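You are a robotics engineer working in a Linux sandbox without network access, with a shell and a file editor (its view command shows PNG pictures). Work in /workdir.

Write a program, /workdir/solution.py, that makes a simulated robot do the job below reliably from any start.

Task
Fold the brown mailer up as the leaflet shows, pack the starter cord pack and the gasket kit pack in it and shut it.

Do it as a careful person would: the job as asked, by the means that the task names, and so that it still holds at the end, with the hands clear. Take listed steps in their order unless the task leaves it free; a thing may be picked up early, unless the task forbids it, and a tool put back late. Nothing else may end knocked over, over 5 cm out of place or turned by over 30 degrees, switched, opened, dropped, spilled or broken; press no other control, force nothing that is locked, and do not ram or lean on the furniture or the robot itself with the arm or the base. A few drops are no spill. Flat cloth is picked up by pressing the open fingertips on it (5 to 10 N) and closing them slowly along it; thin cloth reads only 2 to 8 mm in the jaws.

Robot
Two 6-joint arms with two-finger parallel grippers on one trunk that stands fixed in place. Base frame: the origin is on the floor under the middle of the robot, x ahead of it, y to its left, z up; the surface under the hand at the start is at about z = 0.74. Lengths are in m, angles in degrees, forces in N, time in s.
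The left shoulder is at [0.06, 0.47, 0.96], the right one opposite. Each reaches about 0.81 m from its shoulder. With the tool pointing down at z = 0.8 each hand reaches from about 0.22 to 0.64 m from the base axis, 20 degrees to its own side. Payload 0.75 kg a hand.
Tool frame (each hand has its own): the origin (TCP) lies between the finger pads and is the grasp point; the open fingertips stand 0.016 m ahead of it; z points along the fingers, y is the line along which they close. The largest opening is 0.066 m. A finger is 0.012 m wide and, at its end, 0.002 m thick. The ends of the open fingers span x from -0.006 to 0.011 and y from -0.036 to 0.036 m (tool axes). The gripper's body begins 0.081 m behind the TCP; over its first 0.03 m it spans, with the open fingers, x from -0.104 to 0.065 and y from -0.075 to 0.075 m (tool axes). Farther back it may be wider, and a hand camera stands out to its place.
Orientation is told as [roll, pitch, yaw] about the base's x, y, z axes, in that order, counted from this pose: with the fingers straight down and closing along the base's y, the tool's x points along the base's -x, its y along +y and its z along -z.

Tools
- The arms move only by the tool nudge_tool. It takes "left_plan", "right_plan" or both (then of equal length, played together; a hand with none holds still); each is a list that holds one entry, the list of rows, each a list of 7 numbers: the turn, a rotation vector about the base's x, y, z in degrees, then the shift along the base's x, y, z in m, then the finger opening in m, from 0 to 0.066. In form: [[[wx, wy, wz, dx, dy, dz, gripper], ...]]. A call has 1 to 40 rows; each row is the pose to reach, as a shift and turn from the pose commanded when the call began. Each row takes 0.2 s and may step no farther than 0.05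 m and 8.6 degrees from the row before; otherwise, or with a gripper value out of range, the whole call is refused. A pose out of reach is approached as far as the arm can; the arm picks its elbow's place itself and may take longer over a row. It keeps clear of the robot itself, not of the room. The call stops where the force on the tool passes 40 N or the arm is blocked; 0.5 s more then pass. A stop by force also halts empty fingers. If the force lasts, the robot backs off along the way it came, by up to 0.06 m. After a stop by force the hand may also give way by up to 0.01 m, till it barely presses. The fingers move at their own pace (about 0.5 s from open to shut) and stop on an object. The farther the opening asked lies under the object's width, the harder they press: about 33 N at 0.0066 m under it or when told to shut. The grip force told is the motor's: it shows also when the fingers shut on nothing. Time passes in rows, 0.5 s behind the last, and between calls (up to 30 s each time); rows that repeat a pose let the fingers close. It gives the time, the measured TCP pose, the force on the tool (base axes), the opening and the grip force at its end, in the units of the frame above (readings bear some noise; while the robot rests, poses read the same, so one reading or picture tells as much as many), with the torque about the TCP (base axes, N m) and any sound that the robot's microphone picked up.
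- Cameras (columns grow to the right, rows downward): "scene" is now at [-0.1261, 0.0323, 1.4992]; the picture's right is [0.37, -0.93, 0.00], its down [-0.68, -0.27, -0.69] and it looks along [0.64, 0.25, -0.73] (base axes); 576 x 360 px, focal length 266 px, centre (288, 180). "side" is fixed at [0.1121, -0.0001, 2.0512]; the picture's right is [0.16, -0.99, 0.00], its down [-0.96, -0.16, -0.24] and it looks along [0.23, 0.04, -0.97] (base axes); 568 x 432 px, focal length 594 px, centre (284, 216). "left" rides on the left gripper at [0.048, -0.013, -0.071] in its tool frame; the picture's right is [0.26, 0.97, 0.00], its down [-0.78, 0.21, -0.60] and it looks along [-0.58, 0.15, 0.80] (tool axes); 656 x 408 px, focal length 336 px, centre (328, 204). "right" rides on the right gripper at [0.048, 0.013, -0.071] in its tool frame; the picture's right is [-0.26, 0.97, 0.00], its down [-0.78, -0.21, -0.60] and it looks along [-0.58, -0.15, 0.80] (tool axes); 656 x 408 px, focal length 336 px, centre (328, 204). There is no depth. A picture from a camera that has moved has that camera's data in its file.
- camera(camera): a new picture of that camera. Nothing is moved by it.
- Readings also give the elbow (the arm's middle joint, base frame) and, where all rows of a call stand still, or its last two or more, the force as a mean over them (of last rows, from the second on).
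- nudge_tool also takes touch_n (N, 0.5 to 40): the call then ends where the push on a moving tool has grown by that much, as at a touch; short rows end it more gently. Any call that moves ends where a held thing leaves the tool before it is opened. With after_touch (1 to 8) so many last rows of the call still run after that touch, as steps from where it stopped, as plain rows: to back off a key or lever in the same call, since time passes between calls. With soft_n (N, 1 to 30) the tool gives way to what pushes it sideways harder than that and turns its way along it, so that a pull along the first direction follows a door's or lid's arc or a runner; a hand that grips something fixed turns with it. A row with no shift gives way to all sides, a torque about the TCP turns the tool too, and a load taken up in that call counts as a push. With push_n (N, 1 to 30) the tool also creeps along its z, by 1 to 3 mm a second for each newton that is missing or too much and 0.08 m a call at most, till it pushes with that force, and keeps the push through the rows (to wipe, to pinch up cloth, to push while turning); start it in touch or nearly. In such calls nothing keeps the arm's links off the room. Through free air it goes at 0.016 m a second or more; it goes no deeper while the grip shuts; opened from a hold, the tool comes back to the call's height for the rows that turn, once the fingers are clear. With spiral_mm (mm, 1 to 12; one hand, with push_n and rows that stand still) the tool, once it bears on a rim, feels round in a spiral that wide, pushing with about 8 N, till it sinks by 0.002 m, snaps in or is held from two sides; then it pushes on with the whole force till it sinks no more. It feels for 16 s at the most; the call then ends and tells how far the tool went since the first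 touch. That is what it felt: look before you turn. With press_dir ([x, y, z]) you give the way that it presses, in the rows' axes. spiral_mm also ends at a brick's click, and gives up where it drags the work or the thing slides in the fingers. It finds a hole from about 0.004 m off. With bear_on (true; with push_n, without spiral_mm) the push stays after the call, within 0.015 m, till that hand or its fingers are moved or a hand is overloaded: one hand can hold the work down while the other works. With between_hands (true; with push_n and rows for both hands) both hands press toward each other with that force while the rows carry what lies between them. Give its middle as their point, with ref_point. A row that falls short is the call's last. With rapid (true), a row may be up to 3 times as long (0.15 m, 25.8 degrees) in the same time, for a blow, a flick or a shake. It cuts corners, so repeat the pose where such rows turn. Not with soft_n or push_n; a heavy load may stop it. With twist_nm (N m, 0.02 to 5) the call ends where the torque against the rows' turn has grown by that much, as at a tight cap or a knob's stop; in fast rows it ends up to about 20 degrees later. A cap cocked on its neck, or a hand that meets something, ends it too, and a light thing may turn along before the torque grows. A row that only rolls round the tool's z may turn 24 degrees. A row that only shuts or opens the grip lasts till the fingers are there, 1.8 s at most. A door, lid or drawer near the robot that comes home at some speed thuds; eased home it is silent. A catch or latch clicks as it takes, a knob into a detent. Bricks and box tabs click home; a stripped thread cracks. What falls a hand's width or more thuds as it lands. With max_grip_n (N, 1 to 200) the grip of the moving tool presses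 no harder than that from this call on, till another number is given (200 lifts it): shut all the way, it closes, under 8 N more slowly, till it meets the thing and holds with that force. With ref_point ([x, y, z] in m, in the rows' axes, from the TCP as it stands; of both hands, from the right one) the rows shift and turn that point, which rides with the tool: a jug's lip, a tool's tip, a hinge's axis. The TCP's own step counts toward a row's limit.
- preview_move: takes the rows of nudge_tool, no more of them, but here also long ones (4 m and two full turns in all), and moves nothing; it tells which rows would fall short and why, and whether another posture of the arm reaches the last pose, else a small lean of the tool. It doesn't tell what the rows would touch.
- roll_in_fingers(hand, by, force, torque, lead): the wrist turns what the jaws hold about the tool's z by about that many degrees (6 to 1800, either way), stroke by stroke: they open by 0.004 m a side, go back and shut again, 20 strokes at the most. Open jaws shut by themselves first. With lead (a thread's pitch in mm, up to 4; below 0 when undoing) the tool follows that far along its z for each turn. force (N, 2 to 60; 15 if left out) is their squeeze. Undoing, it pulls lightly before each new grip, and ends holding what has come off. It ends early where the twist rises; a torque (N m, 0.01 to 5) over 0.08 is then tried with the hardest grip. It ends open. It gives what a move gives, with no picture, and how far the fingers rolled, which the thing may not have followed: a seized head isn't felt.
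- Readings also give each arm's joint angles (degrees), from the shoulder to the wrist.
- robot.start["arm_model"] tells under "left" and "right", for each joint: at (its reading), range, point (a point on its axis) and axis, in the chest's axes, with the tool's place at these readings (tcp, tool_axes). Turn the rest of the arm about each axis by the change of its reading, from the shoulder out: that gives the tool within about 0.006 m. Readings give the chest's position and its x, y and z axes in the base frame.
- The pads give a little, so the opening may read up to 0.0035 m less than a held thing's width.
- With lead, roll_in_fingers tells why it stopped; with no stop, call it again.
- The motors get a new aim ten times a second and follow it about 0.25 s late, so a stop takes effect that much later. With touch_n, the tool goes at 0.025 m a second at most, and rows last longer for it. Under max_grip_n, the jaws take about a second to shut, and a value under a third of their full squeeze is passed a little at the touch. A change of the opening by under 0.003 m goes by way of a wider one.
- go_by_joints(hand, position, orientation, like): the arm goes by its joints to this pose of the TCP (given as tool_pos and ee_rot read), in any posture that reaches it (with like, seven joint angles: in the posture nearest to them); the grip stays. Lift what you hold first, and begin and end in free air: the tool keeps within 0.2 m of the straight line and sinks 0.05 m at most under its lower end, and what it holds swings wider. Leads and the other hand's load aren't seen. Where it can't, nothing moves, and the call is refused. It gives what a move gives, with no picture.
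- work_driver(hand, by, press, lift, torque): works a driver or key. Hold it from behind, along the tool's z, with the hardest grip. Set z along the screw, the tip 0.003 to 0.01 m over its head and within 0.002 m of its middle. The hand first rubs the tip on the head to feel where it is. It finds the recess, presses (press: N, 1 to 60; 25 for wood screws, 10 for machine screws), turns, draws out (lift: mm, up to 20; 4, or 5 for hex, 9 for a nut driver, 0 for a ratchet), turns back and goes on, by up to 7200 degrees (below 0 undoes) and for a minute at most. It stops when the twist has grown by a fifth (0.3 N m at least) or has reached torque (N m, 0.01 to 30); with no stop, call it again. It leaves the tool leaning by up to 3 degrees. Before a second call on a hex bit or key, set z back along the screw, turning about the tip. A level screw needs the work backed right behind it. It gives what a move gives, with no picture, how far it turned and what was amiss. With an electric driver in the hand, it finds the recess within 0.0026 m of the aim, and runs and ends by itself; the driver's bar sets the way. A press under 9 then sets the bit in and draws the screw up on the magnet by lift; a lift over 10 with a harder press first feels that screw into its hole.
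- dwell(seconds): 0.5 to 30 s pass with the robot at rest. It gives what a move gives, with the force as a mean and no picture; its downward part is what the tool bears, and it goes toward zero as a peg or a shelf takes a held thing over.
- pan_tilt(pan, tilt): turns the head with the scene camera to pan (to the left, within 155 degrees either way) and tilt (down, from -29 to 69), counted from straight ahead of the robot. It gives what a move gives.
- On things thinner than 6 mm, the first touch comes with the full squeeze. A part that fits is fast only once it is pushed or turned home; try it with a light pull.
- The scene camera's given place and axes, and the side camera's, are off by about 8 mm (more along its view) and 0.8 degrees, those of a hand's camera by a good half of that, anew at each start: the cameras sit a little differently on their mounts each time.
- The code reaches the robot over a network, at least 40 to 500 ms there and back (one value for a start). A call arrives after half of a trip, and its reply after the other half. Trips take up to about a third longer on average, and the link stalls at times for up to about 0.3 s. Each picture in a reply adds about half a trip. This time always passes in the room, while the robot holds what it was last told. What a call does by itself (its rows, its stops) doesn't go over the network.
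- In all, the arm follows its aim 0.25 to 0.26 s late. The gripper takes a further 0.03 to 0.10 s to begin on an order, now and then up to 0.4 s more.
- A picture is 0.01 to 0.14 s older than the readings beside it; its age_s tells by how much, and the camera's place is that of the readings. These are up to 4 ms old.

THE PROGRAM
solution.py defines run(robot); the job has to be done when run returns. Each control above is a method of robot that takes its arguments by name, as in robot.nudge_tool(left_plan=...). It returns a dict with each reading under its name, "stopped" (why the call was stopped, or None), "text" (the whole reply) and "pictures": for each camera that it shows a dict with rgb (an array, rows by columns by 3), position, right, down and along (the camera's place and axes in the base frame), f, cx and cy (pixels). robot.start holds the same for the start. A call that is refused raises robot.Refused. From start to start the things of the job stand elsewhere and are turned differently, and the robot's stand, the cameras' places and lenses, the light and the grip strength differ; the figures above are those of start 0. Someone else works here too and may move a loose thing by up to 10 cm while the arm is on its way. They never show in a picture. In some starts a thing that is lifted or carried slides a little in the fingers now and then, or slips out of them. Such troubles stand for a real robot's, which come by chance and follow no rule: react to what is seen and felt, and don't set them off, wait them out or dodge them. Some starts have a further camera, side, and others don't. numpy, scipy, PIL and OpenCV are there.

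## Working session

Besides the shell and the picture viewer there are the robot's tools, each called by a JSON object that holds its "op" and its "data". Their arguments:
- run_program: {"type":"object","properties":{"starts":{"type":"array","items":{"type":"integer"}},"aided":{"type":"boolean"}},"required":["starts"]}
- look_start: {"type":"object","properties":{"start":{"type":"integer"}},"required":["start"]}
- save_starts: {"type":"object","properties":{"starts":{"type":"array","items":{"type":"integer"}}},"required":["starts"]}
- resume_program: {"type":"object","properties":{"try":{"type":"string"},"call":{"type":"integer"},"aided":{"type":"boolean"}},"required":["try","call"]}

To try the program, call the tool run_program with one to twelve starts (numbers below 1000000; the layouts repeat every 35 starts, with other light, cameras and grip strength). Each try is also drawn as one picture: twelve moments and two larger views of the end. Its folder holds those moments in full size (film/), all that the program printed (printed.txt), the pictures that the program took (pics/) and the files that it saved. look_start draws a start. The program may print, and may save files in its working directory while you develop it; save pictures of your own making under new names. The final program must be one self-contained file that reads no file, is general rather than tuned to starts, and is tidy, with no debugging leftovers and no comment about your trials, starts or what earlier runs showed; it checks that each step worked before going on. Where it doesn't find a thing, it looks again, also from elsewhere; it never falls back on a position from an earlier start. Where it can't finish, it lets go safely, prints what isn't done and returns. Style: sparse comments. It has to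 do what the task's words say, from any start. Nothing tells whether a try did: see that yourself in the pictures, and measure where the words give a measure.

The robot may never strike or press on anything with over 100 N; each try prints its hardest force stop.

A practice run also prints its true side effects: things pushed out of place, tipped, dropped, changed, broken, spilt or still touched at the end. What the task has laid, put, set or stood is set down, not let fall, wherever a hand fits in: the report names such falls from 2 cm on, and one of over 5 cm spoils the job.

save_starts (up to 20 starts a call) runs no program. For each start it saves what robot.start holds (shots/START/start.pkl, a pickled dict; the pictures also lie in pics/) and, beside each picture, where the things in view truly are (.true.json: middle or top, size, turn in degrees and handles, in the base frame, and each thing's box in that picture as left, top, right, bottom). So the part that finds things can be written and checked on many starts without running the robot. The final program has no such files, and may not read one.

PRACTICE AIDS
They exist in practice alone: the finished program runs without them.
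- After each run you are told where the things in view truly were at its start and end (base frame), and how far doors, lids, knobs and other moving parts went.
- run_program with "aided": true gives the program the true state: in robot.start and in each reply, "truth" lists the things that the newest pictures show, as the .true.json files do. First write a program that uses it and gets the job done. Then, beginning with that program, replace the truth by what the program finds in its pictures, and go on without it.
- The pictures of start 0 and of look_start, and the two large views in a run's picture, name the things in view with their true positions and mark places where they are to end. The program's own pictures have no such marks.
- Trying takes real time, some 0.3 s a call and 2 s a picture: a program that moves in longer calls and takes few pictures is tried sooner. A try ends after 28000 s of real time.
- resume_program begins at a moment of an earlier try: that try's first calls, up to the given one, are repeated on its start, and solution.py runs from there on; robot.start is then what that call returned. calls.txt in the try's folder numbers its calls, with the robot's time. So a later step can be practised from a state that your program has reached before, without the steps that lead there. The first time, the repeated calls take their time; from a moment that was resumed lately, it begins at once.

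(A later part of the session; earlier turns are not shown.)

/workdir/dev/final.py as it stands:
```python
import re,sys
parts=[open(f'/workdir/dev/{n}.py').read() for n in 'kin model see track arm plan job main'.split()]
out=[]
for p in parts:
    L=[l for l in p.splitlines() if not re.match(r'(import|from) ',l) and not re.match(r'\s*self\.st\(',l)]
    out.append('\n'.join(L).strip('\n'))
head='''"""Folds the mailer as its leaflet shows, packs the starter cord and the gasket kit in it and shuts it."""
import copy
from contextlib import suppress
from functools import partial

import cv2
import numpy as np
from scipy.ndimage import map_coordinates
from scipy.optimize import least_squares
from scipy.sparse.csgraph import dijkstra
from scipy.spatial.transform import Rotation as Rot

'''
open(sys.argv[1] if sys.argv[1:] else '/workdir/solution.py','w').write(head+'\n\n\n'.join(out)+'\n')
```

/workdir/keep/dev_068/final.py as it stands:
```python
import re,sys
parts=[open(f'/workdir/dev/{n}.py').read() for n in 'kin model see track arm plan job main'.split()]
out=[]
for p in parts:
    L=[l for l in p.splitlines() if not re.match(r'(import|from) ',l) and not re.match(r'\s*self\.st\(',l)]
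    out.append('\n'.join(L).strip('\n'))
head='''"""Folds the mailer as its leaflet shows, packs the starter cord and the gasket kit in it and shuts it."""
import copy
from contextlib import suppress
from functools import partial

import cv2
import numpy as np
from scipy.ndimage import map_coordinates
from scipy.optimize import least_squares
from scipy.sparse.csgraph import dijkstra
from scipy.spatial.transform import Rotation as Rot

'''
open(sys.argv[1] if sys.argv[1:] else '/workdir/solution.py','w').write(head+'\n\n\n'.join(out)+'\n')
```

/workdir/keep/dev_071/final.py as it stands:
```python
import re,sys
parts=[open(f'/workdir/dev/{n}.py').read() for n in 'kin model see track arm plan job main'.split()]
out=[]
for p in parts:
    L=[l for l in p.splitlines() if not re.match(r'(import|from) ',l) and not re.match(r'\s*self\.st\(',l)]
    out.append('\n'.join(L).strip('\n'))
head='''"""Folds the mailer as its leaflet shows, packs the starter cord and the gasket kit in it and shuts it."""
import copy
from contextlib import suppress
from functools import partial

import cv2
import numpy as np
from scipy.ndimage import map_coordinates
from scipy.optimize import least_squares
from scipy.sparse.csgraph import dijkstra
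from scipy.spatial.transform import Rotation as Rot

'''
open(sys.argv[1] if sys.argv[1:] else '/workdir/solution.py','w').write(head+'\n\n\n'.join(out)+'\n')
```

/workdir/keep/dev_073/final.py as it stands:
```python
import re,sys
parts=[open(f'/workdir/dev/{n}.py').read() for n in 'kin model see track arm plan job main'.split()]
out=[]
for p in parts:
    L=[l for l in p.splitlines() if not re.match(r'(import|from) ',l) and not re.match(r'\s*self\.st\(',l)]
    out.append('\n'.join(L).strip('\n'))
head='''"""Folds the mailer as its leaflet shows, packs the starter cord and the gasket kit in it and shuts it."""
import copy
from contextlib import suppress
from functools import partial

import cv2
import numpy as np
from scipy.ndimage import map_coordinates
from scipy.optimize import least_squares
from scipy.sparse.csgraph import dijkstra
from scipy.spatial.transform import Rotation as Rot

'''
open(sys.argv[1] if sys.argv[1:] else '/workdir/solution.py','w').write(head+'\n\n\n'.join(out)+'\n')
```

```bash
sed -n 1010,1651p /tmp/final.py | head -c 29500
```

```text
        """R, rolled as far as the wrist needs with the hand's camera toward the lid."""
        roll = (self.arms[s].joints_for(tip_at(p, R))[5] - 90) % 360 - 270
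        return R @ rot("z", -s * max(0, -163 - roll))

    def find_blank(self):
        """Finds the flat mailer roughly, if need be from elsewhere; gives the views."""
        guess = flat(0.36, 0.08, 0)
        for pan, posture in zip((0, 14, -14), LOOKOUTS):
            self.rest(1, -1, posture=posture)
            self.rig.head(pan, 34)
            views = self.rig.look("scene", *HANDS)
            for chosen in (views[:1], views[1:]):
                move, score = seek(chosen, "card", placed(guess, {}), guess[:3, 3], 0.24, 66, 0.016)
                if score > 0.3:
                    self.B = move @ guess
                    return views
        raise Failed("no flat mailer in sight")

    def tour(self, s):
        """Views of the flat mailer from many postures of one arm."""
        arm, (x, y, z), views = self.arms[s], self.point(50, 0, 0), []
        for heading, tilt, roll, far, flip in SIGHTS:
            R = rot("z", s * (heading - 90)) @ rot("y", -tilt) @ DOWN @ rot("z", s * roll)
            T = pose([x, s * max(s * y + 0.04, -0.1), z] - R @ apply(arm.mount, far * unit([0, -0.25, 1])), R)
            if arm.reaches(T, flip):
                self.fly(s, T, flip=flip)
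                views += self.rig.look(arm.name)
        self.rest(s)
        return views

    def calibrated(self, views):
        """Calibrates the arms and their cameras on views of the flat mailer; tells whether enough of them agree."""
        for arm in self.arms.values():
            arm.mount = find_mount(arm.name, [v for v in views if v.camera == arm.name], arm.gap)
        for swing in (12, 0):
            fits = [(v, register(self.rig.locate(v), placed(self.B, {}), swing)) for v in views]
            sights = [(v.camera, v.postures[v.camera][0], inv(v.pose) @ self.B, info) for v, info in fits if info is not None]
            blank, misses = calibrate(self.rig.arms, sights, place(self.B))
            self.B = flat(*blank)
        for arm in self.arms.values():
            arm.aim = arm.at
        return all(sum(sight[0] == h and miss < 8 for sight, miss in zip(sights, misses)) >= 5 for h in HANDS)

    def survey(self):
        for _ in range(3):
            scene, *views = self.find_blank()
            first = follow([scene], self.B, self.angles).B
            views += self.tour(1) + self.tour(-1)
            moved, turned = apart(first, follow(self.rig.look("scene"), first, self.angles).B)
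            if moved < 0.005 and turned < 1.5 and self.calibrated(views):
                return
        raise Failed("too few clear views of the mailer")


class Job(Bench):
    def lift(self, s, edge, d, length, camera, force):
        """Raises a flat flap: a fingertip pushes on its edge and carries it up by friction."""
        arm, R = self.arms[s], leaning(d, 8, camera)
        f = -np.sign(R[:, 1] @ d)

        def T(p, push=0, down=0):
            return arm.pressing(tip_at(p, R, OPEN, f), push * d - down * UP)

        edge = np.r_[edge[:2], TABLE + 0.0003]
        out = edge - 0.008 * d
        self.fly(s, T(out + 0.05 * UP), OPEN)
        self.go(s, T(out + 0.008 * UP), step=0.015)
        self.go(s, [T(out), T(out, 0, 3), T(edge, 3, 3.5), T(edge, force + 1, 4)], step=0.004)
        p = self.tip(s, f)
        arc = [T(p + length * ((1 - cos(t)) * d + sin(t) * UP), force * cos(t) + 0.5 * sin(t), 5 * sin(t) - 0.5 * cos(t)) for t in range(0, 56, 4)]
        self.go(s, [T(p, force, 1)] + arc, step=0.004)
        self.go(s, [shift(arm.at, 0.02 * UP - 0.015 * d), shift(arm.at, 0.03 * UP - 0.04 * d)], step=0.015)

    def drag(self, goal):
        """Slides the flat mailer to the goal under a fingertip of each hand."""
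        start = place(self.B)
        end = goal + [0, 0, 5 * np.clip((goal[2] - start[2]) / 20, -1, 1)]

        def touch(s, spot, f, z):
            R = rot("z", f[2] - (start[2] + goal[2]) / 2) @ leaning([0.5, -s], 18, [-1, 0, 0])
            return tip_at(apply(flat(*f), np.array([spot[0], spot[1] * s, z - 1.5]) / 1000), R)

        def margin(s, spot):
            poses = np.array([touch(s, spot, f, 0) for f in (start, end)])
            wrists = np.linalg.norm(poses[:, :3, 3] - HAND * poses[:, :3, 2] - shoulder(NAME[s]), axis=1)
            return min(poses[:, 0, 3].min() - 0.29, 0.54 - poses[:, 0, 3].max(), 0.58 - wrists.max(), wrists.min() - 0.25, 0)

        def T(s, f, z, force=0):
            return self.arms[s].pressing(touch(s, spots[s], f, z), -force * UP)

        choices = [(10, 85), (10, 135), (10, 200), (40, 135), (40, 205), (85, 85), (85, 125), (140, 75), (180, 110), (-30, 205)]
        spots = {s: max(choices, key=partial(margin, s)) for s in NAME}
        self.rest(1, -1)
        for s in NAME:
            self.fly(s, T(s, start, 50), 0)
        self.confirm()
        self.both(lambda s: T(s, start, 15))
        self.both(lambda s: [T(s, start, 3), T(s, start, 3, 5)], step=0.005)
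        self.both(lambda s: [T(s, start + (end - start) * t, 3, 5) for t in np.linspace(0, 1, 7)[1:]], step=0.01, turn=5)
        self.both(lambda s: [T(s, end, 3), T(s, end, 60)])
        self.B = flat(*goal)

    def wall(self, e, s, start, goal):
        """Raises the back (e = 1) or front wall by the ear on side s, while taking the mailer from the start to the goal."""
        wall, ear, arm = WALL[e], ear_of(e, s), self.arms[s]

        def handle(B, t, bend=None):
            R = tool([-e * sin(38), -s * cos(38), 0], [0, 0, e * s])
            bend = np.interp(t, [0, 30, 60, 90, 120, 150], [steep, 38, 22, 0, -18, -27]) if bend is None else bend
            return B @ fold({wall: t, ear: bend})[ear] @ pose(np.array([96 * e, 129 * s, 0]) / 1000, R)

        def under(y, z):
            return tip_at(self.point(88 * e, y * s, z), H[:3, :3], OPEN, -e * s)

        def at(t):
            return flat(*(start + (goal - start) * np.clip((t - first - 20) / max(120 - first, 20), 0, 1)))

        first = self.angles[wall] if self.angles[wall] > 15 else 0
        # a flatter ear leaves the wrist more room to roll
        steep = next((b for b in (50, 47) if abs(arm.joints_for(handle(self.B, 0, b))[5]) < 166), 44)
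        if first:
            H = handle(self.B, first, max(self.angles[ear], np.interp(first, [15, 60], [35, -10])))
            self.fly(s, back_off(H, 0.06), 0.05)
            self.confirm()
            self.go(s, H, step=0.015)
        else:
            if -s not in self.holding:
                self.hold(-s, self.point(30 * e, -35 * s, 3), leaning(self.way(0.2 + 0.1 * e, s), 20 + 5 * e, self.way(-1, 0)))
                self.observe()
            if self.angles[ear] < 14:
                self.lift(s, self.point(82 * e, 141.5 * s, 0), self.way(0, -s), 0.0515, self.way(-1, 0), 7)
                self.angles[ear] = 23
                self.observe(ear)
                if self.angles[ear] < 8:
                    raise Failed("the ear stayed flat")
            H = handle(self.B, 0)
            self.fly(s, under(170, 50), OPEN)
            self.go(s, [under(155, 7), under(132, 6), shift(H, e * s * H[:3, 1] * 0.031)], step=0.01)
        self.go(s, [H], [0], step=0.006, hold=3)
        if arm.gap < 0.001:
            raise Failed("the fingers missed the ear")
        self.rest(-s)
        self.go(s, [handle(at(t), t) for t in [first, *np.arange(152, first, -8)[::-1]]], step=0.01, turn=6)
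        self.rig.wait(10)
        self.go(s, [handle(at(180), t) for t in np.linspace(152, 108, 6)[1:]], step=0.01, turn=6)
        H = handle(at(180), 108)
        self.go(s, H, 0.04, hold=2)
        self.go(s, back_off(H, 0.06))
        self.B = at(180)
        self.angles.update({wall: 86, ear: 0, ear_of(e, -s): -9})

    def slide(self, s, goal):
        """Slides the mailer to the goal by its front wall."""
        grip = fold(self.angles)["front"] @ pose(np.array([-108, 35 * s, 0]) / 1000, tool([1, 0, 0], [0, 0, s]))
        self.rest(-s)
        self.fly(s, back_off(self.B @ grip, 0.05), 0.04)
        self.confirm()
        self.go(s, self.B @ grip, step=0.015)
        self.go(s, self.B @ grip, 0, hold=3)
        self.B = flat(*goal)
        self.go(s, self.B @ grip, step=0.012, turn=5)
        self.go(s, self.B @ grip, 0.03, hold=2)
        self.go(s, back_off(self.B @ grip, 0.05))

    def hold_inside(self, s):
        if s not in self.holding:
            self.rest(-s)
            self.hold(s, self.point(-15, 25 * s, 3), leaning(self.way(0, -s), 24, self.way(1, 0)))
            self.observe()

    def ear(self, e, s):
        """Sweeps an ear in, far past square so that it stays."""
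        name = ear_of(e, s)
        headings = [22, 20, 18, 20, 24] if e > 0 else [-3, 0, -3, -14, -24]

        def T(t):
            a, tilt = (np.interp(t, [-20, 45, 100, 140, 172], v) for v in (headings, [45, 47, 50, 50, 49]))
            return tip_at(self.on(name, 70 * e, 134 * s, -5, **{name: t}), leaning(self.way(sin(a), -s * cos(a)), tilt, self.way(1, 0)))

        self.hold_inside(-s)
        first = self.angles[name] - 22
        self.fly(s, shift(T(first), 0.06 * self.way(0, s) + 0.05 * UP), 0)
        self.go(s, [shift(T(first), 0.025 * self.way(0, s)), T(first)], step=0.015)
        self.go(s, [T(t) for t in np.linspace(first, 155, 19)[1:]], step=0.008)
        self.rig.wait(6)
        self.go(s, [T(t) for t in np.linspace(155, 65, 8)[1:]], step=0.012)
        self.go(s, shift(T(65), 0.05 * self.way(0, s) + 0.04 * UP))
        self.angles.update({name: 89, WALL[e]: min(self.angles[WALL[e]], 79)})

    def straighten(self, e, s):
        """Pulls a wall upright by its ear."""
        wall, ear = WALL[e], ear_of(e, s)
        R = rot(self.way(0, -1), 20 + 8 * e) @ leaning(self.way(0, -s), 10, self.way(1, 0))

        def T(t):
            p = self.on(ear, 98 * e, 120 * s, **{wall: t, ear: 90})
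            return tip_at(p, self.eased(s, p, rot(self.way(0, -e), t - 85) @ R))

        self.hold_inside(-s)
        first = self.angles[wall]
        self.fly(s, back_off(T(first), 0.05), 0.03)
        self.go(s, T(first), step=0.015)
        self.go(s, T(first), 0, hold=3)
        self.go(s, [T(t) for t in np.linspace(first, 96, 6)[1:]], hold=2)
        self.go(s, T(96), 0.03, hold=2)
        self.go(s, back_off(T(96), 0.05))
        self.angles[wall] = 86

    def on_flap(self, s, angles, depth, tilt=24, gap=0.0, force=0, off=0):
        """The pose and opening with which the leading finger bears on a side flap, its tip that far from the free edge."""
        d, lean = self.way(0, -s), max(sum(angles), 89)
        along, across = sin(lean) * UP - cos(lean) * d, sin(lean) * d + cos(lean) * UP
        p = self.on(FLAP[s][2], -12, 223.4 * s, -3.5, **dict(zip(FLAP[s], angles))) - depth * along - off * across
        p[2] = max(p[2], TABLE + 0.004)
        R = self.eased(s, p, rot(self.way(0, -1), np.interp(sum(angles), [150, 220], [0, 16])) @ leaning(d, tilt, self.way(1, 0)))
        if gap is None:
            gap = min(OPEN, ((p - self.point(0, 94.7 * s, 0)) @ d - 0.001) / cos(tilt))
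        return self.arms[s].pressing(tip_at(p, R, gap, np.sign(R[:, 1] @ d)), force * across), gap

    def flap(self, s):
        return np.array([self.angles[k] for k in FLAP[s]])

    def side(self, s, clicks):
        """Stands an outer wall up and rolls its inner wall over the ears."""
        T = partial(self.on_flap, s)

        def begin(depth, gap=0.0):
            first = T(self.flap(s), depth, gap=gap, off=0.018)[0]
            self.fly(s, shift(first, 0.03 * UP), gap)
            self.go(s, first, step=0.015)
            return self.flap(s)

        def through(steps, **options):
            self.go(s, *zip(*steps), step=0.007, **options)

        def expect(*angles):
            self.angles.update(zip(FLAP[s], angles))

        self.hold_inside(-s)
        for force in (6, 7, 8):
            if self.flap(s).sum() < 10:
                self.lift(s, self.point(0, 223.4 * s, 0), self.way(0, -s), 0.064, self.way(1, 0), force)
                expect(0, 2, 14)
                self.observe(FLAP[s][0])
        if self.flap(s).sum() < 10:
            raise Failed("the side stayed flat")
        if self.flap(s)[0] < 35:
            now = begin(0.012)
            through(T(np.maximum(now, a), 0.012) for a in [now, (5, 5, 22), (16, 8, 22), (30, 10, 23), (45, 11, 24), (60, 12, 26), (75, 13, 27), (90, 13, 28)])
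            through([T((70, 8, 22), 0.012), T((50, 3, 16), 0.012), T((45, 3, 16), 0.012, off=0.02)])
            expect(42, 3, 16)
            self.review(FLAP[s][0])
        if self.flap(s)[1] < 30:
            # the upper of the two close creases yields only to a push right next to them
            now = begin(0.048)
            up, over = np.array([90, now[1] + 5, now[2] + 6]), np.array([90, 72, now[2] + 6])
            through([T(a, 0.048) for a in np.linspace(now, up, 5)] + [T(a, 0.048, force=7) for a in np.linspace(up, over, 7)[1:]], hold=5)
            back = np.array([52, 35, now[2]])
            through([T(a, 0.048) for a in np.linspace(over, back, 4)[1:]] + [T(back, 0.048, off=0.025)])
            expect(48, 21, now[2])
            self.review(FLAP[s][0])
        if self.flap(s).sum() < 235:
            now = begin(0.014, OPEN)
            up = np.array([90, now[1] + 10, now[2] + 4])
            through(T(a, 0.014, gap=OPEN) for a in np.linspace(now, up, 5))
            rolls = np.linspace(up[1] + up[2], max(143, up[1] + up[2]), 7)[1:]
            tops = np.minimum(np.interp(rolls, [60, 110, 143], [42, 82, 93]), rolls - up[2])
            depths, tilts = np.interp(rolls, [80, 143], [0.014, 0.01]), np.interp(rolls, [80, 100, 143], [24, 22, 8])
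            steps = [T((90, t, r - t), depth, tilt, OPEN if r < 80 else None) for r, t, depth, tilt in zip(rolls, tops, depths, tilts)]
        else:
            steps = [(shift(self.astride_side(s, 3, z, 0.055), 0.012 * self.way(0, s)), 0.055) for z in (85, 24)]
            self.fly(s, *steps[0])
        poses, gaps = zip(*steps, (self.astride_side(s, 3, 18, 0.032), 0.032), (self.astride_side(s, -3, 11, 0.026), 0.026))
        self.rig.move(**{NAME[s]: poses}, grip={NAME[s]: gaps}, step=0.006, hold=2)
        self.pinch(s, clicks)

    def astride_side(self, s, tilt, z, gap=0.01):
        p, d = self.point(-10, 94.5 * s, z), self.way(0, -s)
        R = self.eased(s, p, rot(self.way(0, -1), 16) @ leaning(d, tilt, self.way(1, 0)))
        return tip_at(p, R, gap, -np.sign(R[:, 1] @ d))

    def pinch(self, s, clicks):
        """Squeezes the double wall, rocking it so that the tabs ride over the base, and pushes them home till so many clicks are heard."""
        h, arm, rig, T = NAME[s], self.arms[s], self.rig, partial(self.astride_side, s)
        for _ in range(7):
            z = (self.tip(s, -s)[2] - TABLE) * 1000
            if z > 36:
                raise Failed("the side didn't roll over")
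            rig.move(**{h: [T(-3, z, 0.022), T(0, z, 0.016), T(4, z), T(0, z)]}, grip={h: 0}, step=0.003, turn=1.5, hold=1, max_grip_n=200)
            if arm.gap > 0.025:
                raise Failed("the side has jammed")
            if rig.clicks < clicks and z < 14:
                rig.move(**{h: T(0, z)}, grip={h: 0.014}, hold=2)
                rig.move(**{h: T(0, 24)}, step=0.005)
            elif rig.clicks < clicks:
                rig.move(**{h: T(0, z - 1)}, grip={h: 0}, hold=5, max_grip_n=8)
                rig.move(**{h: T(0, z - 13)}, step=0.004, hold=5)
                for _ in range(4):
                    if rig.clicks < clicks:
                        rig.wait(3)
            if rig.clicks >= clicks:
                self.angles.update({**dict(zip(FLAP[s], (90, 80, 99))), ear_of(1, s): 90, ear_of(-1, s): 90})
                break
        self.go(s, T(0, z), 0.035, hold=3, max_grip_n=200)
        self.go(s, back_off(T(0, z), 0.08))

    def roomiest(self, s, poses, gap):
        """Of these poses at a pack, the one that leaves the hand room and little to roll, and that room."""
        arm, room, rated = self.arms[s], self.room(s, s), []
        for T in poses:
            if arm.reaches(T, False):
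                q = arm.joints_for(T, False)
                free = room.clearance(*spheres(arm, q, gap))[0]
                rated.append((abs(q[5] + 120) - 2e4 * min(free, 0.002), free, T))
        if not rated:
            raise Failed("a pack is out of reach")
        return min(rated, key=lambda r: r[0])[:0:-1]

    def in_mailer(self, s):
        return SLABS["base"].outside(apply(inv(self.B), self.packs[s][:3, 3])) < 0

    def draw_out(self, s):
        """Draws a pack away from the mailer's walls under the shut fingertips."""
        p = self.packs[s][:3, 3]
        d = ((self.B @ SPOT[s])[:3, 3] - p) * [1, 1, 0] if self.in_mailer(s) else 0.07 * self.way(0, s)
        top = p + 0.01 * unit(d) + PACKS[s][2] / 2 * UP
        T, _ = self.roomiest(s, [tip_at(top, leaning(-d, tilt, UP) @ rot("z", a)) for tilt in (5, 20) for a in range(0, 360, 30)], 0)
        self.fly(s, shift(T, 0.07 * UP), 0)
        self.go(s, [shift(T, 0.008 * UP), T] + [self.arms[s].pressing(shift(T, k * d), -5 * UP) for k in (0, 1)], step=0.008)
        self.go(s, [shift(T, d), shift(T, d + 0.07 * UP)], step=0.02)
        self.packs[s] = shift(self.packs[s], d)

    def pick(self, s):
        """Grips the pack of side s, and gives the hand's pose."""
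        for _ in range(5):
            before, gap = self.packs[s], PACKS[s][1] + 0.011 if self.in_mailer(s) else OPEN
            T, free = self.roomiest(s, [before @ flat(0, 0, a, 0) @ GRASP for a in (0, 180)], gap)
            if free < -0.014:
                self.draw_out(s)
                self.search(s)
                continue
            self.fly(s, shift(T, 0.06 * UP), gap)
            self.observe()
            if not self.spot(s):
                self.search(s)
            elif np.linalg.norm((before - self.packs[s])[:3, 3]) < 0.015:
                break
        else:
            raise Failed("the pack isn't where it was")
        T = min((self.packs[s] @ flat(0, 0, a, 0) @ GRASP for a in (0, 180)), key=lambda other: apart(other, T)[1])
        self.go(s, [shift(T, 0.04 * UP), T], step=0.012)
        self.go(s, T, 0, hold=3)
        if abs(self.arms[s].gap - PACKS[s][1]) > 0.007:
            raise Failed("the fingers missed the pack")
        self.packs[s], self.carried = T @ inv(GRASP), s
        return T

    def set_down(self, s, P, rise, grasp=GRASP):
        self.go(s, P @ grasp, step=0.012, hold=1)
        self.go(s, P @ grasp, PACKS[s][1] + 0.007, hold=2)
        self.packs[s], self.carried = P, None
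        self.go(s, shift(P @ grasp, rise * UP), step=0.02)

    def put_back(self, s):
        arm, above = self.arms[s], shift(self.packs[s] @ GRASP, 0.02 * UP)
        if arm.at[2, 3] > above[2, 3] + 0.01 or self.in_mailer(s):
            self.go(s, shift(arm.aim, max(0, TABLE + 0.11 - arm.aim[2, 3]) * UP))
            self.fly(s, shift(above, 0.07 * UP), load=0.055)
        else:
            self.fly(s, above)
        self.set_down(s, self.packs[s], 0.06)

    def park(self, s, x, y):
        """Moves a pack out of the way, just clear of the table."""
        self.go(s, shift(self.pick(s), 0.014 * UP), step=0.01)
        goal = flat(x, y, 180, self.packs[s][2, 3])
        self.go(s, shift(goal @ GRASP, 0.014 * UP), by_joints=True)
        self.set_down(s, goal, 0.05)

    def pack(self, s):
        """Carries the pack of side s low to that side of the mailer, lifts it over the wall and sets it down."""
        arm, T = self.arms[s], self.pick(s)
        inside, before = self.in_mailer(s), place(self.B)
        self.go(s, shift(T, 0.02 * UP), step=0.01)
        for _ in range(0 if inside else 3):
            before, beside = place(self.B), shift(self.B @ SPOT[s] @ GRASP, 0.135 * self.way(0, s) + 0.018 * UP)
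            if (arm.at - self.B)[:3, 3] @ self.way(0, s) > 0.14:
                self.fly(s, beside)
            else:
                self.go(s, shift(arm.aim, 0.07 * UP))
                self.fly(s, beside, load=0.055)
            self.observe()
            if self.near(before, 0.02, 8):
                break
        P, share, _ = (arm.at @ inv(GRASP), 1, 0) if inside else fit_pack(self.views, s, arm.at @ inv(GRASP), placed(self.B, self.angles), HELD)
        slid, turned = apart(P, arm.at @ inv(GRASP))
        if arm.gap < 0.04 or share < 0.6 or slid > 0.014 or turned > 12:
            raise Failed("the pack has slipped")
        grasp = inv(P) @ arm.at
        above = shift(self.B @ SPOT[s] @ grasp, (0.018 if inside else 0.075) * UP)
        self.go(s, [shift(arm.aim, (above - arm.aim)[2, 3] * UP), above], step=0.02)
        self.set_down(s, self.B @ SPOT[s], 0.08, grasp)
        self.laid.add(s)

    def crease_tuck(self, s=1):
        """Bends the tuck flap over by a twist of the wrist, bearing down so that the mailer stays put."""

        def T(t):
            R = tool([-cos(60), -s * sin(60), 0], [0, 0, s])
            return self.B @ fold({**self.angles, "lid": -0.1 * t, "tuck": t})["tuck"] @ pose(np.array([266, 52 * s, 0]) / 1000, R)

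        self.fly(s, back_off(T(0), 0.06), 0.045)
        self.confirm()
        self.go(s, T(0), step=0.015)
        self.go(s, T(0), 0, hold=3)
        self.go(s, [self.arms[s].pressing(T(t), -6 * UP) for t in np.linspace(0, 108, 15)[1:]])
        self.rig.wait(4)
        self.go(s, [T(t) for t in np.linspace(108, 60, 5)[1:]])
        self.go(s, T(60), 0.03, hold=2)
        self.go(s, back_off(T(60), 0.06))
        self.angles["tuck"] = 58

    def by_wing(self, s, lid, wing, yaw, push=0, down=0):
        gap = 0.002 + 0.02 * np.tan(np.radians(max(wing - yaw, 0)))
        p = self.on("wing" + SIDE[s], 178, 118 * s, -2.2, lid=lid, **{"wing" + SIDE[s]: wing})
        d = self.way(sin(yaw), -s * cos(yaw))
        R = tool(d * sin(72) - UP * cos(72), np.cross(UP, d))
        T = tip_at(p, R, gap, s)
        return self.arms[s].pressing(T, push * self.way(0, -s) - down * UP) if push or down else T

    def astride(self, lid, tuck=None, off=0):
        """The left hand's pose and opening with one fingertip on the lid and the other on the tuck flap, or level ahead of it."""
        P = self.on("lid", 193.3, 15, -1.5, lid=lid)
        Q = P - OPEN * self.way(1, 0) if tuck is None else self.on("tuck", 265.3, 15, -1.5, lid=lid, tuck=tuck)
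        y = unit(P - Q)
        R = tool(np.cross(y, self.way(0, -1)) * cos(22) + self.way(0, -1) * sin(22), y)
        return back_off(pose((P + Q) / 2 - R @ [-0.0015, 0, 0.0156], R), off), min(OPEN, np.linalg.norm(P - Q))

    def wings(self):
        """Leads both wings down into the mailer; the right hand keeps its hold."""
        T, lid, first = self.by_wing, self.angles["lid"], {s: self.angles["wing" + SIDE[s]] for s in NAME}

        def folding(s, t):
            wing = first[s] + (82 - first[s]) * t
            return T(s, lid * (1 - t), wing, wing)

        for s in NAME:
            self.fly(s, back_off(folding(s, 0), 0.05), 0.04, flip=True)
        self.confirm()
        self.both(lambda s: folding(s, 0), step=0.015)
        self.both(lambda s: folding(s, 0), 0, hold=3)
        self.both(lambda s: [folding(s, t) for t in np.linspace(0, 1, 9)[1:]])
        self.both(lambda s: [T(s, 0, 88, 82, 3), T(s, 0, 94, 82, 6)], step=0.003, hold=2, max_grip_n=10)
        self.both(lambda s: [T(s, t, 94, 82, 6, 2) for t in np.linspace(0, 44, 13)[1:]], step=0.005, hold=1)
        self.both(lambda s: T(s, 44, 87, 82.5 - 4.5 * s, 0, 2), step=0.004, hold=2)
        self.leave_wing(1, 78)
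        self.B = self.B @ flat(0.004, 0, 0, 0)
        self.angles.update(back=89, lid=38, wingL=87, wingR=87)
        self.rest(1)
        self.observe("lid")
        if not 28 < self.angles["lid"] < 50:
            raise Failed("the wings didn't go in")

    def leave_wing(self, s, yaw):
        T = self.by_wing(s, 44, 87, yaw)
        self.go(s, T, 0.026, hold=3, max_grip_n=200)
        self.go(s, shift(T, -0.05 * self.way(sin(yaw), -s * cos(yaw))), step=0.015)

    def shut(self):
        """Leads the wings and then the tuck flap into the mailer, and presses the lid home."""

        def through(*steps):
            self.go(1, *zip(*[self.astride(*x) for x in steps]), step=0.005, turn=4, hold=1)

        held = self.angles["lid"] < 30
        if held:
            self.wings()
        self.rest(1)
        lid, tuck = self.angles["lid"], self.angles["tuck"]
        if lid < 66:
            self.fly(1, self.astride(lid, tuck, 0.04)[0], OPEN)
            self.confirm()
            through((lid, tuck, 0.008), (lid, tuck + 4))
            if held:
                self.leave_wing(-1, 87)
                self.rest(-1)
            turning = [(min(lid + more, 52), max(tuck, t)) for more, t in ((4, 70), (8, 80), (10, 92), (12, 103))]
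            through(*turning, (60, 103), (66, 103), (70, 101))
        else:
            self.fly(1, self.astride(lid, off=0.04)[0], OPEN)
            self.confirm()
        through((max(lid, 72),))
        through(*[(t,) for t in (80, 88, 94, 98) if t > lid])
        self.rig.wait(10)
        through((88,), (75,))
        self.go(1, shift(self.arms[1].aim, 0.05 * UP))
        self.B = self.B @ flat(-0.002, 0, 0, 0)
        self.angles.update(back=89.5, lid=92, tuck=86, wingL=89, wingR=89)


class Packer(Job):
    """The job's steps, each tried till the pictures show it done."""

    m = 1

    def until(self, done, action, *creases, ready=None, tries=4, needed=True):
        """Repeats an action, looking at the given creases after each try, till it has had its effect."""
        for _ in range(tries):
            if done():
                return
            if ready:
                ready()
            try:
                action()
                mishap = False
            except Failed as trouble:
                print("Trying again:", trouble)
                self.withdraw()
                mishap = True
            self.review(*creases, thorough=mishap)
            for s in self.packs if self.angles["lid"] < 20 else ():
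                self.spot(s)
        if needed and not done():
            raise Failed("several tries had no effect")

    def withdraw(self):
        """Sets down what is carried, and takes the working hands off the mailer."""
        if self.carried and self.arms[self.carried].gap > 0.04:
            with suppress(Failed):
                self.put_back(self.carried)
        self.carried = None
        for s, arm in self.arms.items():
            if s not in self.holding and np.abs(arm.q - REST).max() > 4:
                with suppress(Failed):
                    self.rig.move(**{arm.name: arm.aim}, grip={arm.name: min(OPEN, arm.gap + 0.025)}, hold=2, max_grip_n=200)
                    self.rig.move(**{arm.name: back_off(arm.aim, 0.05)})

    def find_packs(self):
        for s in NAME:
            self.search(s)

    def clear_table(self):
        reach = max(apply(F, SLABS[k].corners)[:, 1].max() for k, F in placed(self.B, self.angles).items())
        x, y, _ = place(self.packs[1])
        self.until(lambda: self.packs[1][1, 3] > 0.37, lambda: self.park(1, np.clip(x, 0.33, 0.48), max(0.4, reach + 0.075)))
        y = min(-0.295, self.packs[-1][1, 3])
        self.until(lambda: self.packs[-1][1, 3] < (-0.285 if self.packs[-1][0, 3] > 0.51 else -0.36), lambda: self.park(-1, 0.525, y))

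    def raise_wall(self, e):
        if e < 0:
            self.m = 1 if place(self.B)[2] > 0 else -1
        m = self.m
        aslant = np.array([0.338, 0.02 * m, 35 * m])

        def ready():
            self.clear_table()
            if e < 0:
                self.until(lambda: self.near(aslant, 0.015, 6) or self.angles["front"] > 15, lambda: self.drag(aslant))
            else:
                self.until(lambda: self.near(aslant, 0.03, 9) or self.angles["back"] > 15, lambda: self.slide(-m, aslant))

        def action():
            # the front wall's far ear has to rise clear of the robot's plate, with the lid short of the leaflet
            places = ([0.352, 0.008 * m, 42 * m], aslant) if e < 0 else (place(self.B), [0.4, -0.01 * m, 9 * m])
            self.wall(e, e * m, *np.array(places))

        self.until(lambda: self.angles[WALL[e]] > 75, action, WALL[e], ear_of(e, e * m), ready=ready, tries=7)

    def centre(self):
        self.until(lambda: self.near(HOME, 0.018, 5), lambda: self.slide(-1 if self.B[1, 3] < -0.03 or self.B[1, 3] < 0.03 and self.m > 0 else 1, HOME))

    def make_room(self):
        self.clear_table()
        self.centre()

    def ears(self):
        for s in (-1, 1):
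            for e in (1, -1):
                self.until(lambda: self.angles[ear_of(e, s)] > 78, lambda: self.ear(e, s), ear_of(e, s), WALL[e], ready=self.make_room)

    def square(self):
        for e in (-1, 1):
            self.until(lambda: self.angles[WALL[e]] > 84, lambda: self.straighten(e, 1), WALL[e], ready=self.make_room, tries=2, needed=False)

    def roll(self, s):
        def rolled():
            return self.flap(s)[0] > 82 and self.flap(s).sum() > 250

        clicks = self.rig.clicks + 2
        self.until(lambda: rolled() and self.rig.clicks >= clicks, lambda: self.side(s, clicks), FLAP[s][0], ready=self.make_room, tries=6, needed=False)
        if not rolled():
            raise Failed("the side doesn't stay in")
        if self.rig.clicks < clicks:
            print(f"The {NAME[s]} side stays in, but its tabs weren't heard to cl
```

```bash
tail -n 75 /tmp/final.py; cd /workdir/dev; grep -n "self.st(" *.py | grep -v _v | cut -c1-170; cat mock.py | head -60
```

```text
    def centre(self):
        self.until(lambda: self.near(HOME, 0.018, 5), lambda: self.slide(-1 if self.B[1, 3] < -0.03 or self.B[1, 3] < 0.03 and self.m > 0 else 1, HOME))

    def make_room(self):
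        self.clear_table()
        self.centre()

    def ears(self):
        for s in (-1, 1):
            for e in (1, -1):
                self.until(lambda: self.angles[ear_of(e, s)] > 78, lambda: self.ear(e, s), ear_of(e, s), WALL[e], ready=self.make_room)

    def square(self):
        for e in (-1, 1):
            self.until(lambda: self.angles[WALL[e]] > 84, lambda: self.straighten(e, 1), WALL[e], ready=self.make_room, tries=2, needed=False)

    def roll(self, s):
        def rolled():
            return self.flap(s)[0] > 82 and self.flap(s).sum() > 250

        clicks = self.rig.clicks + 2
        self.until(lambda: rolled() and self.rig.clicks >= clicks, lambda: self.side(s, clicks), FLAP[s][0], ready=self.make_room, tries=6, needed=False)
        if not rolled():
            raise Failed("the side doesn't stay in")
        if self.rig.clicks < clicks:
            print(f"The {NAME[s]} side stays in, but its tabs weren't heard to click.")

    def packed(self, s):
        """Whether the pack lies in its half of the mailer, clear of where the wings and the tuck flap go."""
        x, y, _ = apply(inv(self.B) @ self.packs[s], SLABS[s].corners).T
        return -0.049 < x.min() and x.max() < 0.062 and -0.006 < (s * y).min() and (s * y).max() < 0.078

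    def put_in(self, s):
        def ready():
            self.centre()
            self.search(s)

        self.until(lambda: s in self.laid and self.packed(s) and self.spot(s), lambda: self.pack(s), ready=ready, tries=5, needed=False)
        if not (self.spot(s) and self.packed(s)):
            raise Failed("the pack didn't get into its place")

    def crease(self):
        self.until(lambda: self.angles["tuck"] > 45, self.crease_tuck, "tuck", ready=self.centre)

    def close(self):
        def closed():
            return self.angles["lid"] > 87 and min(self.angles["wingL"], self.angles["wingR"]) > 50

        self.until(closed, self.shut, "lid", "wingL", "wingR", ready=lambda: self.angles["lid"] > 20 or self.centre(), tries=5)

    def steps(self):
        return [("find the mailer", self.survey), ("find the packs", self.find_packs),
                ("raise the front wall", lambda: self.raise_wall(-1)), ("raise the back wall", lambda: self.raise_wall(1)),
                ("fold the ears in", self.ears), ("square the walls", self.square),
                ("roll the left side", lambda: self.roll(1)), ("roll the right side", lambda: self.roll(-1)),
                ("pack the starter cord", lambda: self.put_in(1)), ("pack the gasket kit", lambda: self.put_in(-1)),
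                ("crease the tuck flap", self.crease), ("shut the lid", self.close)]


def run(robot):
    packer = Packer(Rig(robot))
    steps = packer.steps()
    try:
        while steps:
            steps[0][1]()
            steps.pop(0)
        print("The mailer is folded, packed and shut.")
    except (Failed, robot.Refused) as trouble:
        print(f"Stopped: {trouble}. Not done: {', '.join(name for name, _ in steps)}.")
        with suppress(Failed, robot.Refused):
            packer.withdraw()
        for s in (1, -1) * 2:
            with suppress(Failed, robot.Refused):
                packer.rest(s)
job.py:204:        self.st(1, f"calibrated {len(sights)}/{len(views)} {np.round(np.sort(misses)[len(misses) // 2::4], 1)}")
job.py:213:            self.st(1, f"moved {moved:.4f} {turned:.2f}")
job.py:233:        self.st(s, "pushed", f)
job.py:237:        self.st(s, "lifted", f)
job.py:306:        self.st(s, "gripped")
job.py:311:        self.st(s, wall)
job.py:314:        self.st(s, "return")
job.py:318:        self.st(s, "off")
job.py:330:        self.st(s, "gripped")
job.py:335:        self.st(s, "slid")
job.py:357:        self.st(s, name)
job.py:361:        self.st(s, "off")
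job.py:378:        self.st(s, "gripped")
job.py:380:        self.st(s, "pulled")
job.py:383:        self.st(s, "off")
job.py:412:            self.st(s, "through", s)
job.py:453:        self.st(s, "down", -s)
job.py:469:            self.st(s, "squeezed", -s)
job.py:481:                self.st(s, "pushed", -s)
job.py:487:        self.st(s, "off", -s)
job.py:520:            self.st(s, f"room {free:.3f}")
job.py:536:        self.st(s, "gripped")
job.py:544:        self.st(s, "down")
job.py:582:        self.st(s, f"held {share:.2f} {slid:.4f} {turned:.1f}")
job.py:602:        self.st(s, "gripped")
job.py:604:        self.st(s, "twisted")
job.py:609:        self.st(s, "off")
job.py:641:        self.st(1, "gripped"), self.st(-1, "gripped")
job.py:644:        self.st(1, "pushed"), self.st(-1, "pushed")
job.py:647:        self.st(1, "eased"), self.st(-1, "eased")
job.py:660:        self.st(s, "left wing")
job.py:667:            self.st(1, f"astride{steps[-1]}")
import sys,os,time
os.makedirs('/tmp/mock',exist_ok=True); os.chdir('/tmp/mock')
exec(open('/workdir/solution.py').read())
class Mock:
    class Refused(Exception): pass
    def __init__(s,x,y,yaw):
        s.C={h:pose([.35,.18*SIGN[h],1.03],DOWN) for h in HANDS}; s.flip=dict.fromkeys(HANDS,False); s.g=dict.fromkeys(HANDS,.066); s.t=0; s.B=flat(x,y,yaw); s.job=None
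        s.packs={1:flat(.45,.31,30,.7495),-1:flat(.45,-.26,70,.749)}; s.A={}; s.n=0; s.start=s.read()
    def q(s,h):
        q=ik(h,s.C[h],s.flip[h]); return q+sag(q)
    def read(s,text=''):
        r=dict(stopped=None,text=text,time=s.t); s.n+=1
        for h in HANDS:
            q=s.q(h); T=fk(h,q)[0]
            r.update({h+'_tool_pos':T[:3,3],h+'_ee_rot':to_rpy(T[:3,:3]),h+'_joint angles':np.insert(q,2,0),h+'_finger_gap':s.g[h],h+'_ft_force':np.zeros(3),h+'_grasp_force':0})
        return r
    def sync(s):
        j=s.job
        if j.B is not None and j.rig.robot.__dict__.get('T',{}).get('step',1)>0: s.B=j.B; s.A=dict(j.angles)
        s.packs.update({k:v for k,v in j.packs.items() if k!=getattr(s,"held",(0,0))[1]})
    def nudge_tool(s,left_plan=None,right_plan=None,**o):
        assert not(left_plan and right_plan) or len(left_plan[0])==len(right_plan[0])
        for h,p in zip(HANDS,(left_plan,right_plan)):
            if p:
                R=np.array([[0]*7]+p[0]); assert 1<len(R)<=41 and np.linalg.norm(np.diff(R[:,3:6],axis=0),axis=1).max()<=.05 and 0<=R[:,6].min() and R[:,6].max()<=.066
                r=Rot.from_rotvec(R[:,:3],degrees=True); assert np.degrees((r[1:]*r[:-1].inv()).magnitude()).max()<=8.6
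                s.C[h]=pose(s.C[h][:3,3]+R[-1,3:6],r[-1].as_matrix()@s.C[h][:3,:3]); n=len(R)
                low=s.C[h][2,3]<.93; s.g[h]=max(R[-1,6],.002*low)
                for k,P in list(s.packs.items()):
                    if np.linalg.norm(P[:3,3]-s.C[h][:3,3])<.048 and R[-1,6]==0 and k==SIGN[h]: s.held=(h,k)
                if getattr(s,'held',(0,))[0]==h:
                    k=s.held[1]; s.packs[k]=fk(h,s.q(h))[0]@inv(GRASP); s.g[h]=max(s.g[h],PACKS[k][1]-.002)
                    if R[-1,6]>.05: del s.held
        s.t+=.5+.2*n; return s.read('heard: click, click' if o.get('max_grip_n')==8 else '')
    def go_by_joints(s,hand,position,orientation,like): s.C[hand]=pose(position,from_rpy(orientation)); s.flip[hand]=like[5]<0; s.t+=2; return s.read()
    def dwell(s,seconds): s.t+=seconds; return s.read()
    def pan_tilt(s,pan,tilt): return s.read()
    def camera(s,camera):
        s.sync(); s.n+=1
        if camera=='scene': P=pose([-.13,0,1.49],rot('y',34)@np.array([[0,0,1],[-1,0,0],[0,-1,0.]])); H,W,f=360,576,266
        else: P=fk(camera,s.q(camera))[0]@MOUNT[camera]; H,W,f=408,656,336
        pic=dict(rgb=np.full((H,W,3),150,np.uint8),position=P[:3,3],right=P[:3,0],down=P[:3,1],along=P[:3,2],f=f,cx=W/2,cy=H/2)
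        v=View(pic,np.ones(3,np.float32)); polys=[(apply(F,SLABS[k].corners),np.array((225,185,135))*(.75+.25*abs(F[2,2]))) for k,F in placed(s.B,s.A).items()]
        polys.sort(key=lambda p:-np.linalg.norm(p[0].mean(0)-P[:3,3])-(p[0][:,2].max()<.745))
        polys+=[(apply(F,SLABS[k].corners),(40,120,50) if k>0 else (50,80,170)) for k,F in s.packs.items() if s.A.get('lid',0)<30]
        if camera!='scene': polys+=[(apply(P@inv(MOUNT[camera]),(np.vstack([FINGER,FINGER[[0,4]]+[0,0,-.02]])+[0,s.g[camera]/2,0])*[1,k,1]),(40,40,40)) for k in (1,-1)]
        for X,c in polys:
            m=np.zeros((H,W),np.uint8); v.paint(m,X); pic['rgb'][m>0]=c
        tr=[dict(name='brown mailer',centre=s.B[:3,3],yaw=place(s.B)[2]-90,tilt=0)]+[dict(name=m,centre=s.packs[k][:3,3],yaw=place(s.packs[k])[2],tilt=0) for k,m in ((1,'starter cord pack'),(-1,'gasket kit pack'))]
        tr+=[dict(name='brown mailer '+n,now=s.A.get(k,0)) for n,k in globals().get('SHORT',{}).items()]
        return dict(text='',pictures={camera:pic},truth=tr)
m=Mock(.33,.04,float(sys.argv[1]) if sys.argv[1:] else 10)
_i=Bench.__init__
def _j(self,rig): _i(self,rig); m.job=self
Bench.__init__=_j
t0=time.time(); run(m); sys.stdout.write(f'mock {m.n} calls {m.t:.0f} s sim, {time.time()-t0:.0f} s real\n')
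```

```bash
cd /workdir/runs; sed -n '/shut the lid/,$p' 073_start7004/out.txt | cut -c1-260; echo; sed -n '/shut the lid/,$p' 073_start7007/out.txt | cut -c1-260; echo; grep -n -B12 -A12 "missed the pack" 073_start7009/out.txt | cut -c1-240; python3 -m pyflakes /tmp/final.py 2>&1 | head
```

```text
== #493 11 shut the lid t=994
#501 OBS confirm:wings (391,4,-3) 0.82  
#503 gripped l tip (66,118,122) push (-1,0,1) F6 g2 box(5,1,1) lid=4 
#503 gripped r tip (66,-118,121) push (-2,-2,2) F4 g2 box(5,1,1)  
#505 pushed l tip (26,76,123) push (-1,-5,1) F17 g5 box(3,-0,2) t1 wingL=95 wingR=99 
#505 pushed r tip (29,-75,121) push (-5,1,4) F15 g6 box(3,-0,2) t1  
#507 eased l tip (-6,82,82) push (-1,1,0) F14 g5 box(2,1,1) wingL=87 wingR=87 
#507 eased r tip (-5,-84,83) push (-1,-1,0) F8 g3 box(2,1,1)  
#509 left wing l tip (-54,94,85) push (-1,-0,1) F13 g26 box(2,-0,1) lid=38 
#517 OBS wings:shut (394,3,-2) 0.79 lid=37 
#522 OBS confirm:shut (395,2,-2) 0.86  
#523 astride(np.float64(37.42948536163632), np.float64(59.81049084818811)) l tip (-14,21,138) push (-1,-1,-2) F21 g66 box(-1,1,0) back=88 tuck=60 
#525 left wing r tip (-59,-88,81) push (-0,0,0) F13 g26 box(-2,1,0)  
#530 STOP stopped in row 20 (left hand): the held thing left the tool; the commanded pose is now the measured one
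Trying again: the left hand was stopped
#540 OBS review:until (397,2,-3) 0.81 lid=70 tuck=105 wingL=88 wingR=88 
#545 OBS confirm:shut (397,2,-3) 0.80   ERR:tuck=99
#546 astride(72,) l tip (-44,19,92) push (0,-1,-3) F13 g66 box(0,0,0) lid=71 tuck=99 wingL=89 
#547 astride(98,) l tip (-48,18,63) push (2,-4,-9) F15 g66 box(0,0,0) lid=93 tuck=86 
#549 astride(75,) l tip (-48,20,82) push (-0,1,2) F6 g66 box(-1,1,0) wingR=89 
#556 OBS review:until (395,3,-3) 0.82 lid=91 wingL=89 wingR=80 outerR  ERR:wingR=89
DONE 1106.5

== #480 11 shut the lid t=948
#488 OBS confirm:wings (387,2,-1) 0.85  
#490 gripped l tip (65,119,123) push (-0,-1,-0) F6 g2 box(4,-1,0) lid=4 
#490 gripped r tip (67,-118,122) push (-1,-1,1) F5 g2 box(4,-1,0)  
#492 pushed l tip (27,75,123) push (-3,-3,2) F14 g6 box(2,0,-1) wingL=98 wingR=94 
#492 pushed r tip (27,-77,123) push (-2,4,2) F17 g5 box(2,0,-1)  
#494 eased l tip (-7,83,82) push (1,-0,-1) F13 g4 box(3,-1,-1) wingL=87 wingR=87 
#494 eased r tip (-7,-83,82) push (0,-1,0) F8 g2 box(3,-1,-1)  
#496 left wing l tip (-54,95,84) push (-0,-1,1) F13 g26 box(2,-1,0) lid=38 
#504 OBS wings:shut (390,1,-0) 0.79 lid=38 
#509 OBS confirm:shut (391,1,0) 0.82  
#510 astride(np.float64(38.18609748904955), np.float64(62.57632726376849)) l tip (-15,21,135) push (-1,-1,-2) F18 g63 box(-1,0,-1) back=89 tuck=65 
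#512 left wing r tip (-61,-88,79) push (1,1,1) F12 g26 box(-2,-1,-1)  
#517 astride(70, 101) l tip (-34,19,78) push (3,-3,-3) F5 g47 box(-1,-1,-1) lid=72 tuck=100 wingL=89 
#518 STOP stopped in row 1 (left hand): the held thing left the tool; the commanded pose is now the measured one
Trying again: the left hand was stopped
#528 OBS review:until (388,1,1) 0.84 lid=73 tuck=101 wingL=87 wingR=87 
#533 OBS confirm:shut (388,2,1) 0.83  
#534 astride(np.float64(72.63062820664702),) l tip (-46,19,89) push (1,-2,-3) F13 g65 box(-1,-1,-1) front=85 tuck=98 
#535 astride(98,) l tip (-48,17,63) push (2,-4,-9) F15 g65 box(-1,-3,-1) lid=93 tuck=87 wingR=89 
#537 astride(75,) l tip (-49,20,80) push (-1,2,3) F7 g65 box(-1,-3,-1)  
#544 OBS review:until (389,0,1) 0.86 lid=93 wingL=80 wingR=89 outerR  ERR:wingL=89
DONE 1055.2

111-#418 room 0.008 l tip (-35,300,280) push (0,-0,1) F5 g66 box(1,-1,0)  
112-#423 OBS pick:pack (393,-0,1) 0.73  
113-#425 gripped l tip (96,406,8) push (-1,0,2) F10 g50 box(0,-2,1)  
114-#431 OBS pack:<lambda> (392,-1,1) 0.72  
115-#431 held 0.97 0.0018 0.2 l tip (7,165,30) push (-0,1,0) F10 g50 box(1,-1,1)  
116-#433 down l tip (5,31,13) push (0,-0,0) F3 g50 box(1,-1,1)  
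117-#441 OBS review:until (391,3,0) 0.75  
118-== #441 9 pack the gasket kit t=992
119-#445 OBS search:ready (391,3,0) 0.76  
120-#445 room 0.007 r tip (-36,-294,278) push (-2,-1,3) F1 g66 box(1,-0,0)  
121-#450 OBS pick:pack (392,2,0) 0.76  
122-#452 gripped r tip (130,-298,7) push (0,0,0) F7 g0 box(0,1,0)  
123:Trying again: the fingers missed the pack
124-#460 OBS review:until (391,2,0) 0.75  
125-   pack -1 (568,-265,179) 
126-#464 OBS search:ready (391,2,0) 0.76  
127-#464 room 0.007 r tip (-35,-294,279) push (-1,-1,1) F5 g66 box(1,-0,1)  
128-#469 OBS pick:pack (391,1,0) 0.77  
129-#471 gripped r tip (178,-266,8) push (-0,0,-0) F11 g48 box(0,1,1)  
130-#477 OBS pack:<lambda> (391,2,0) 0.78  
131-#477 held 0.96 0.0017 1.2 r tip (10,-168,30) push (-1,1,0) F11 g48 box(1,0,0)  
132-#479 down r tip (6,-32,11) push (0,0,1) F4 g48 box(1,0,0)  
133-#487 OBS review:until (390,0,1) 0.77  
134-== #487 10 crease the tuck flap t=1060
135-#492 OBS confirm:crease_tuck (390,0,1) 0.75  
python3.13: No module named pyflakes
```

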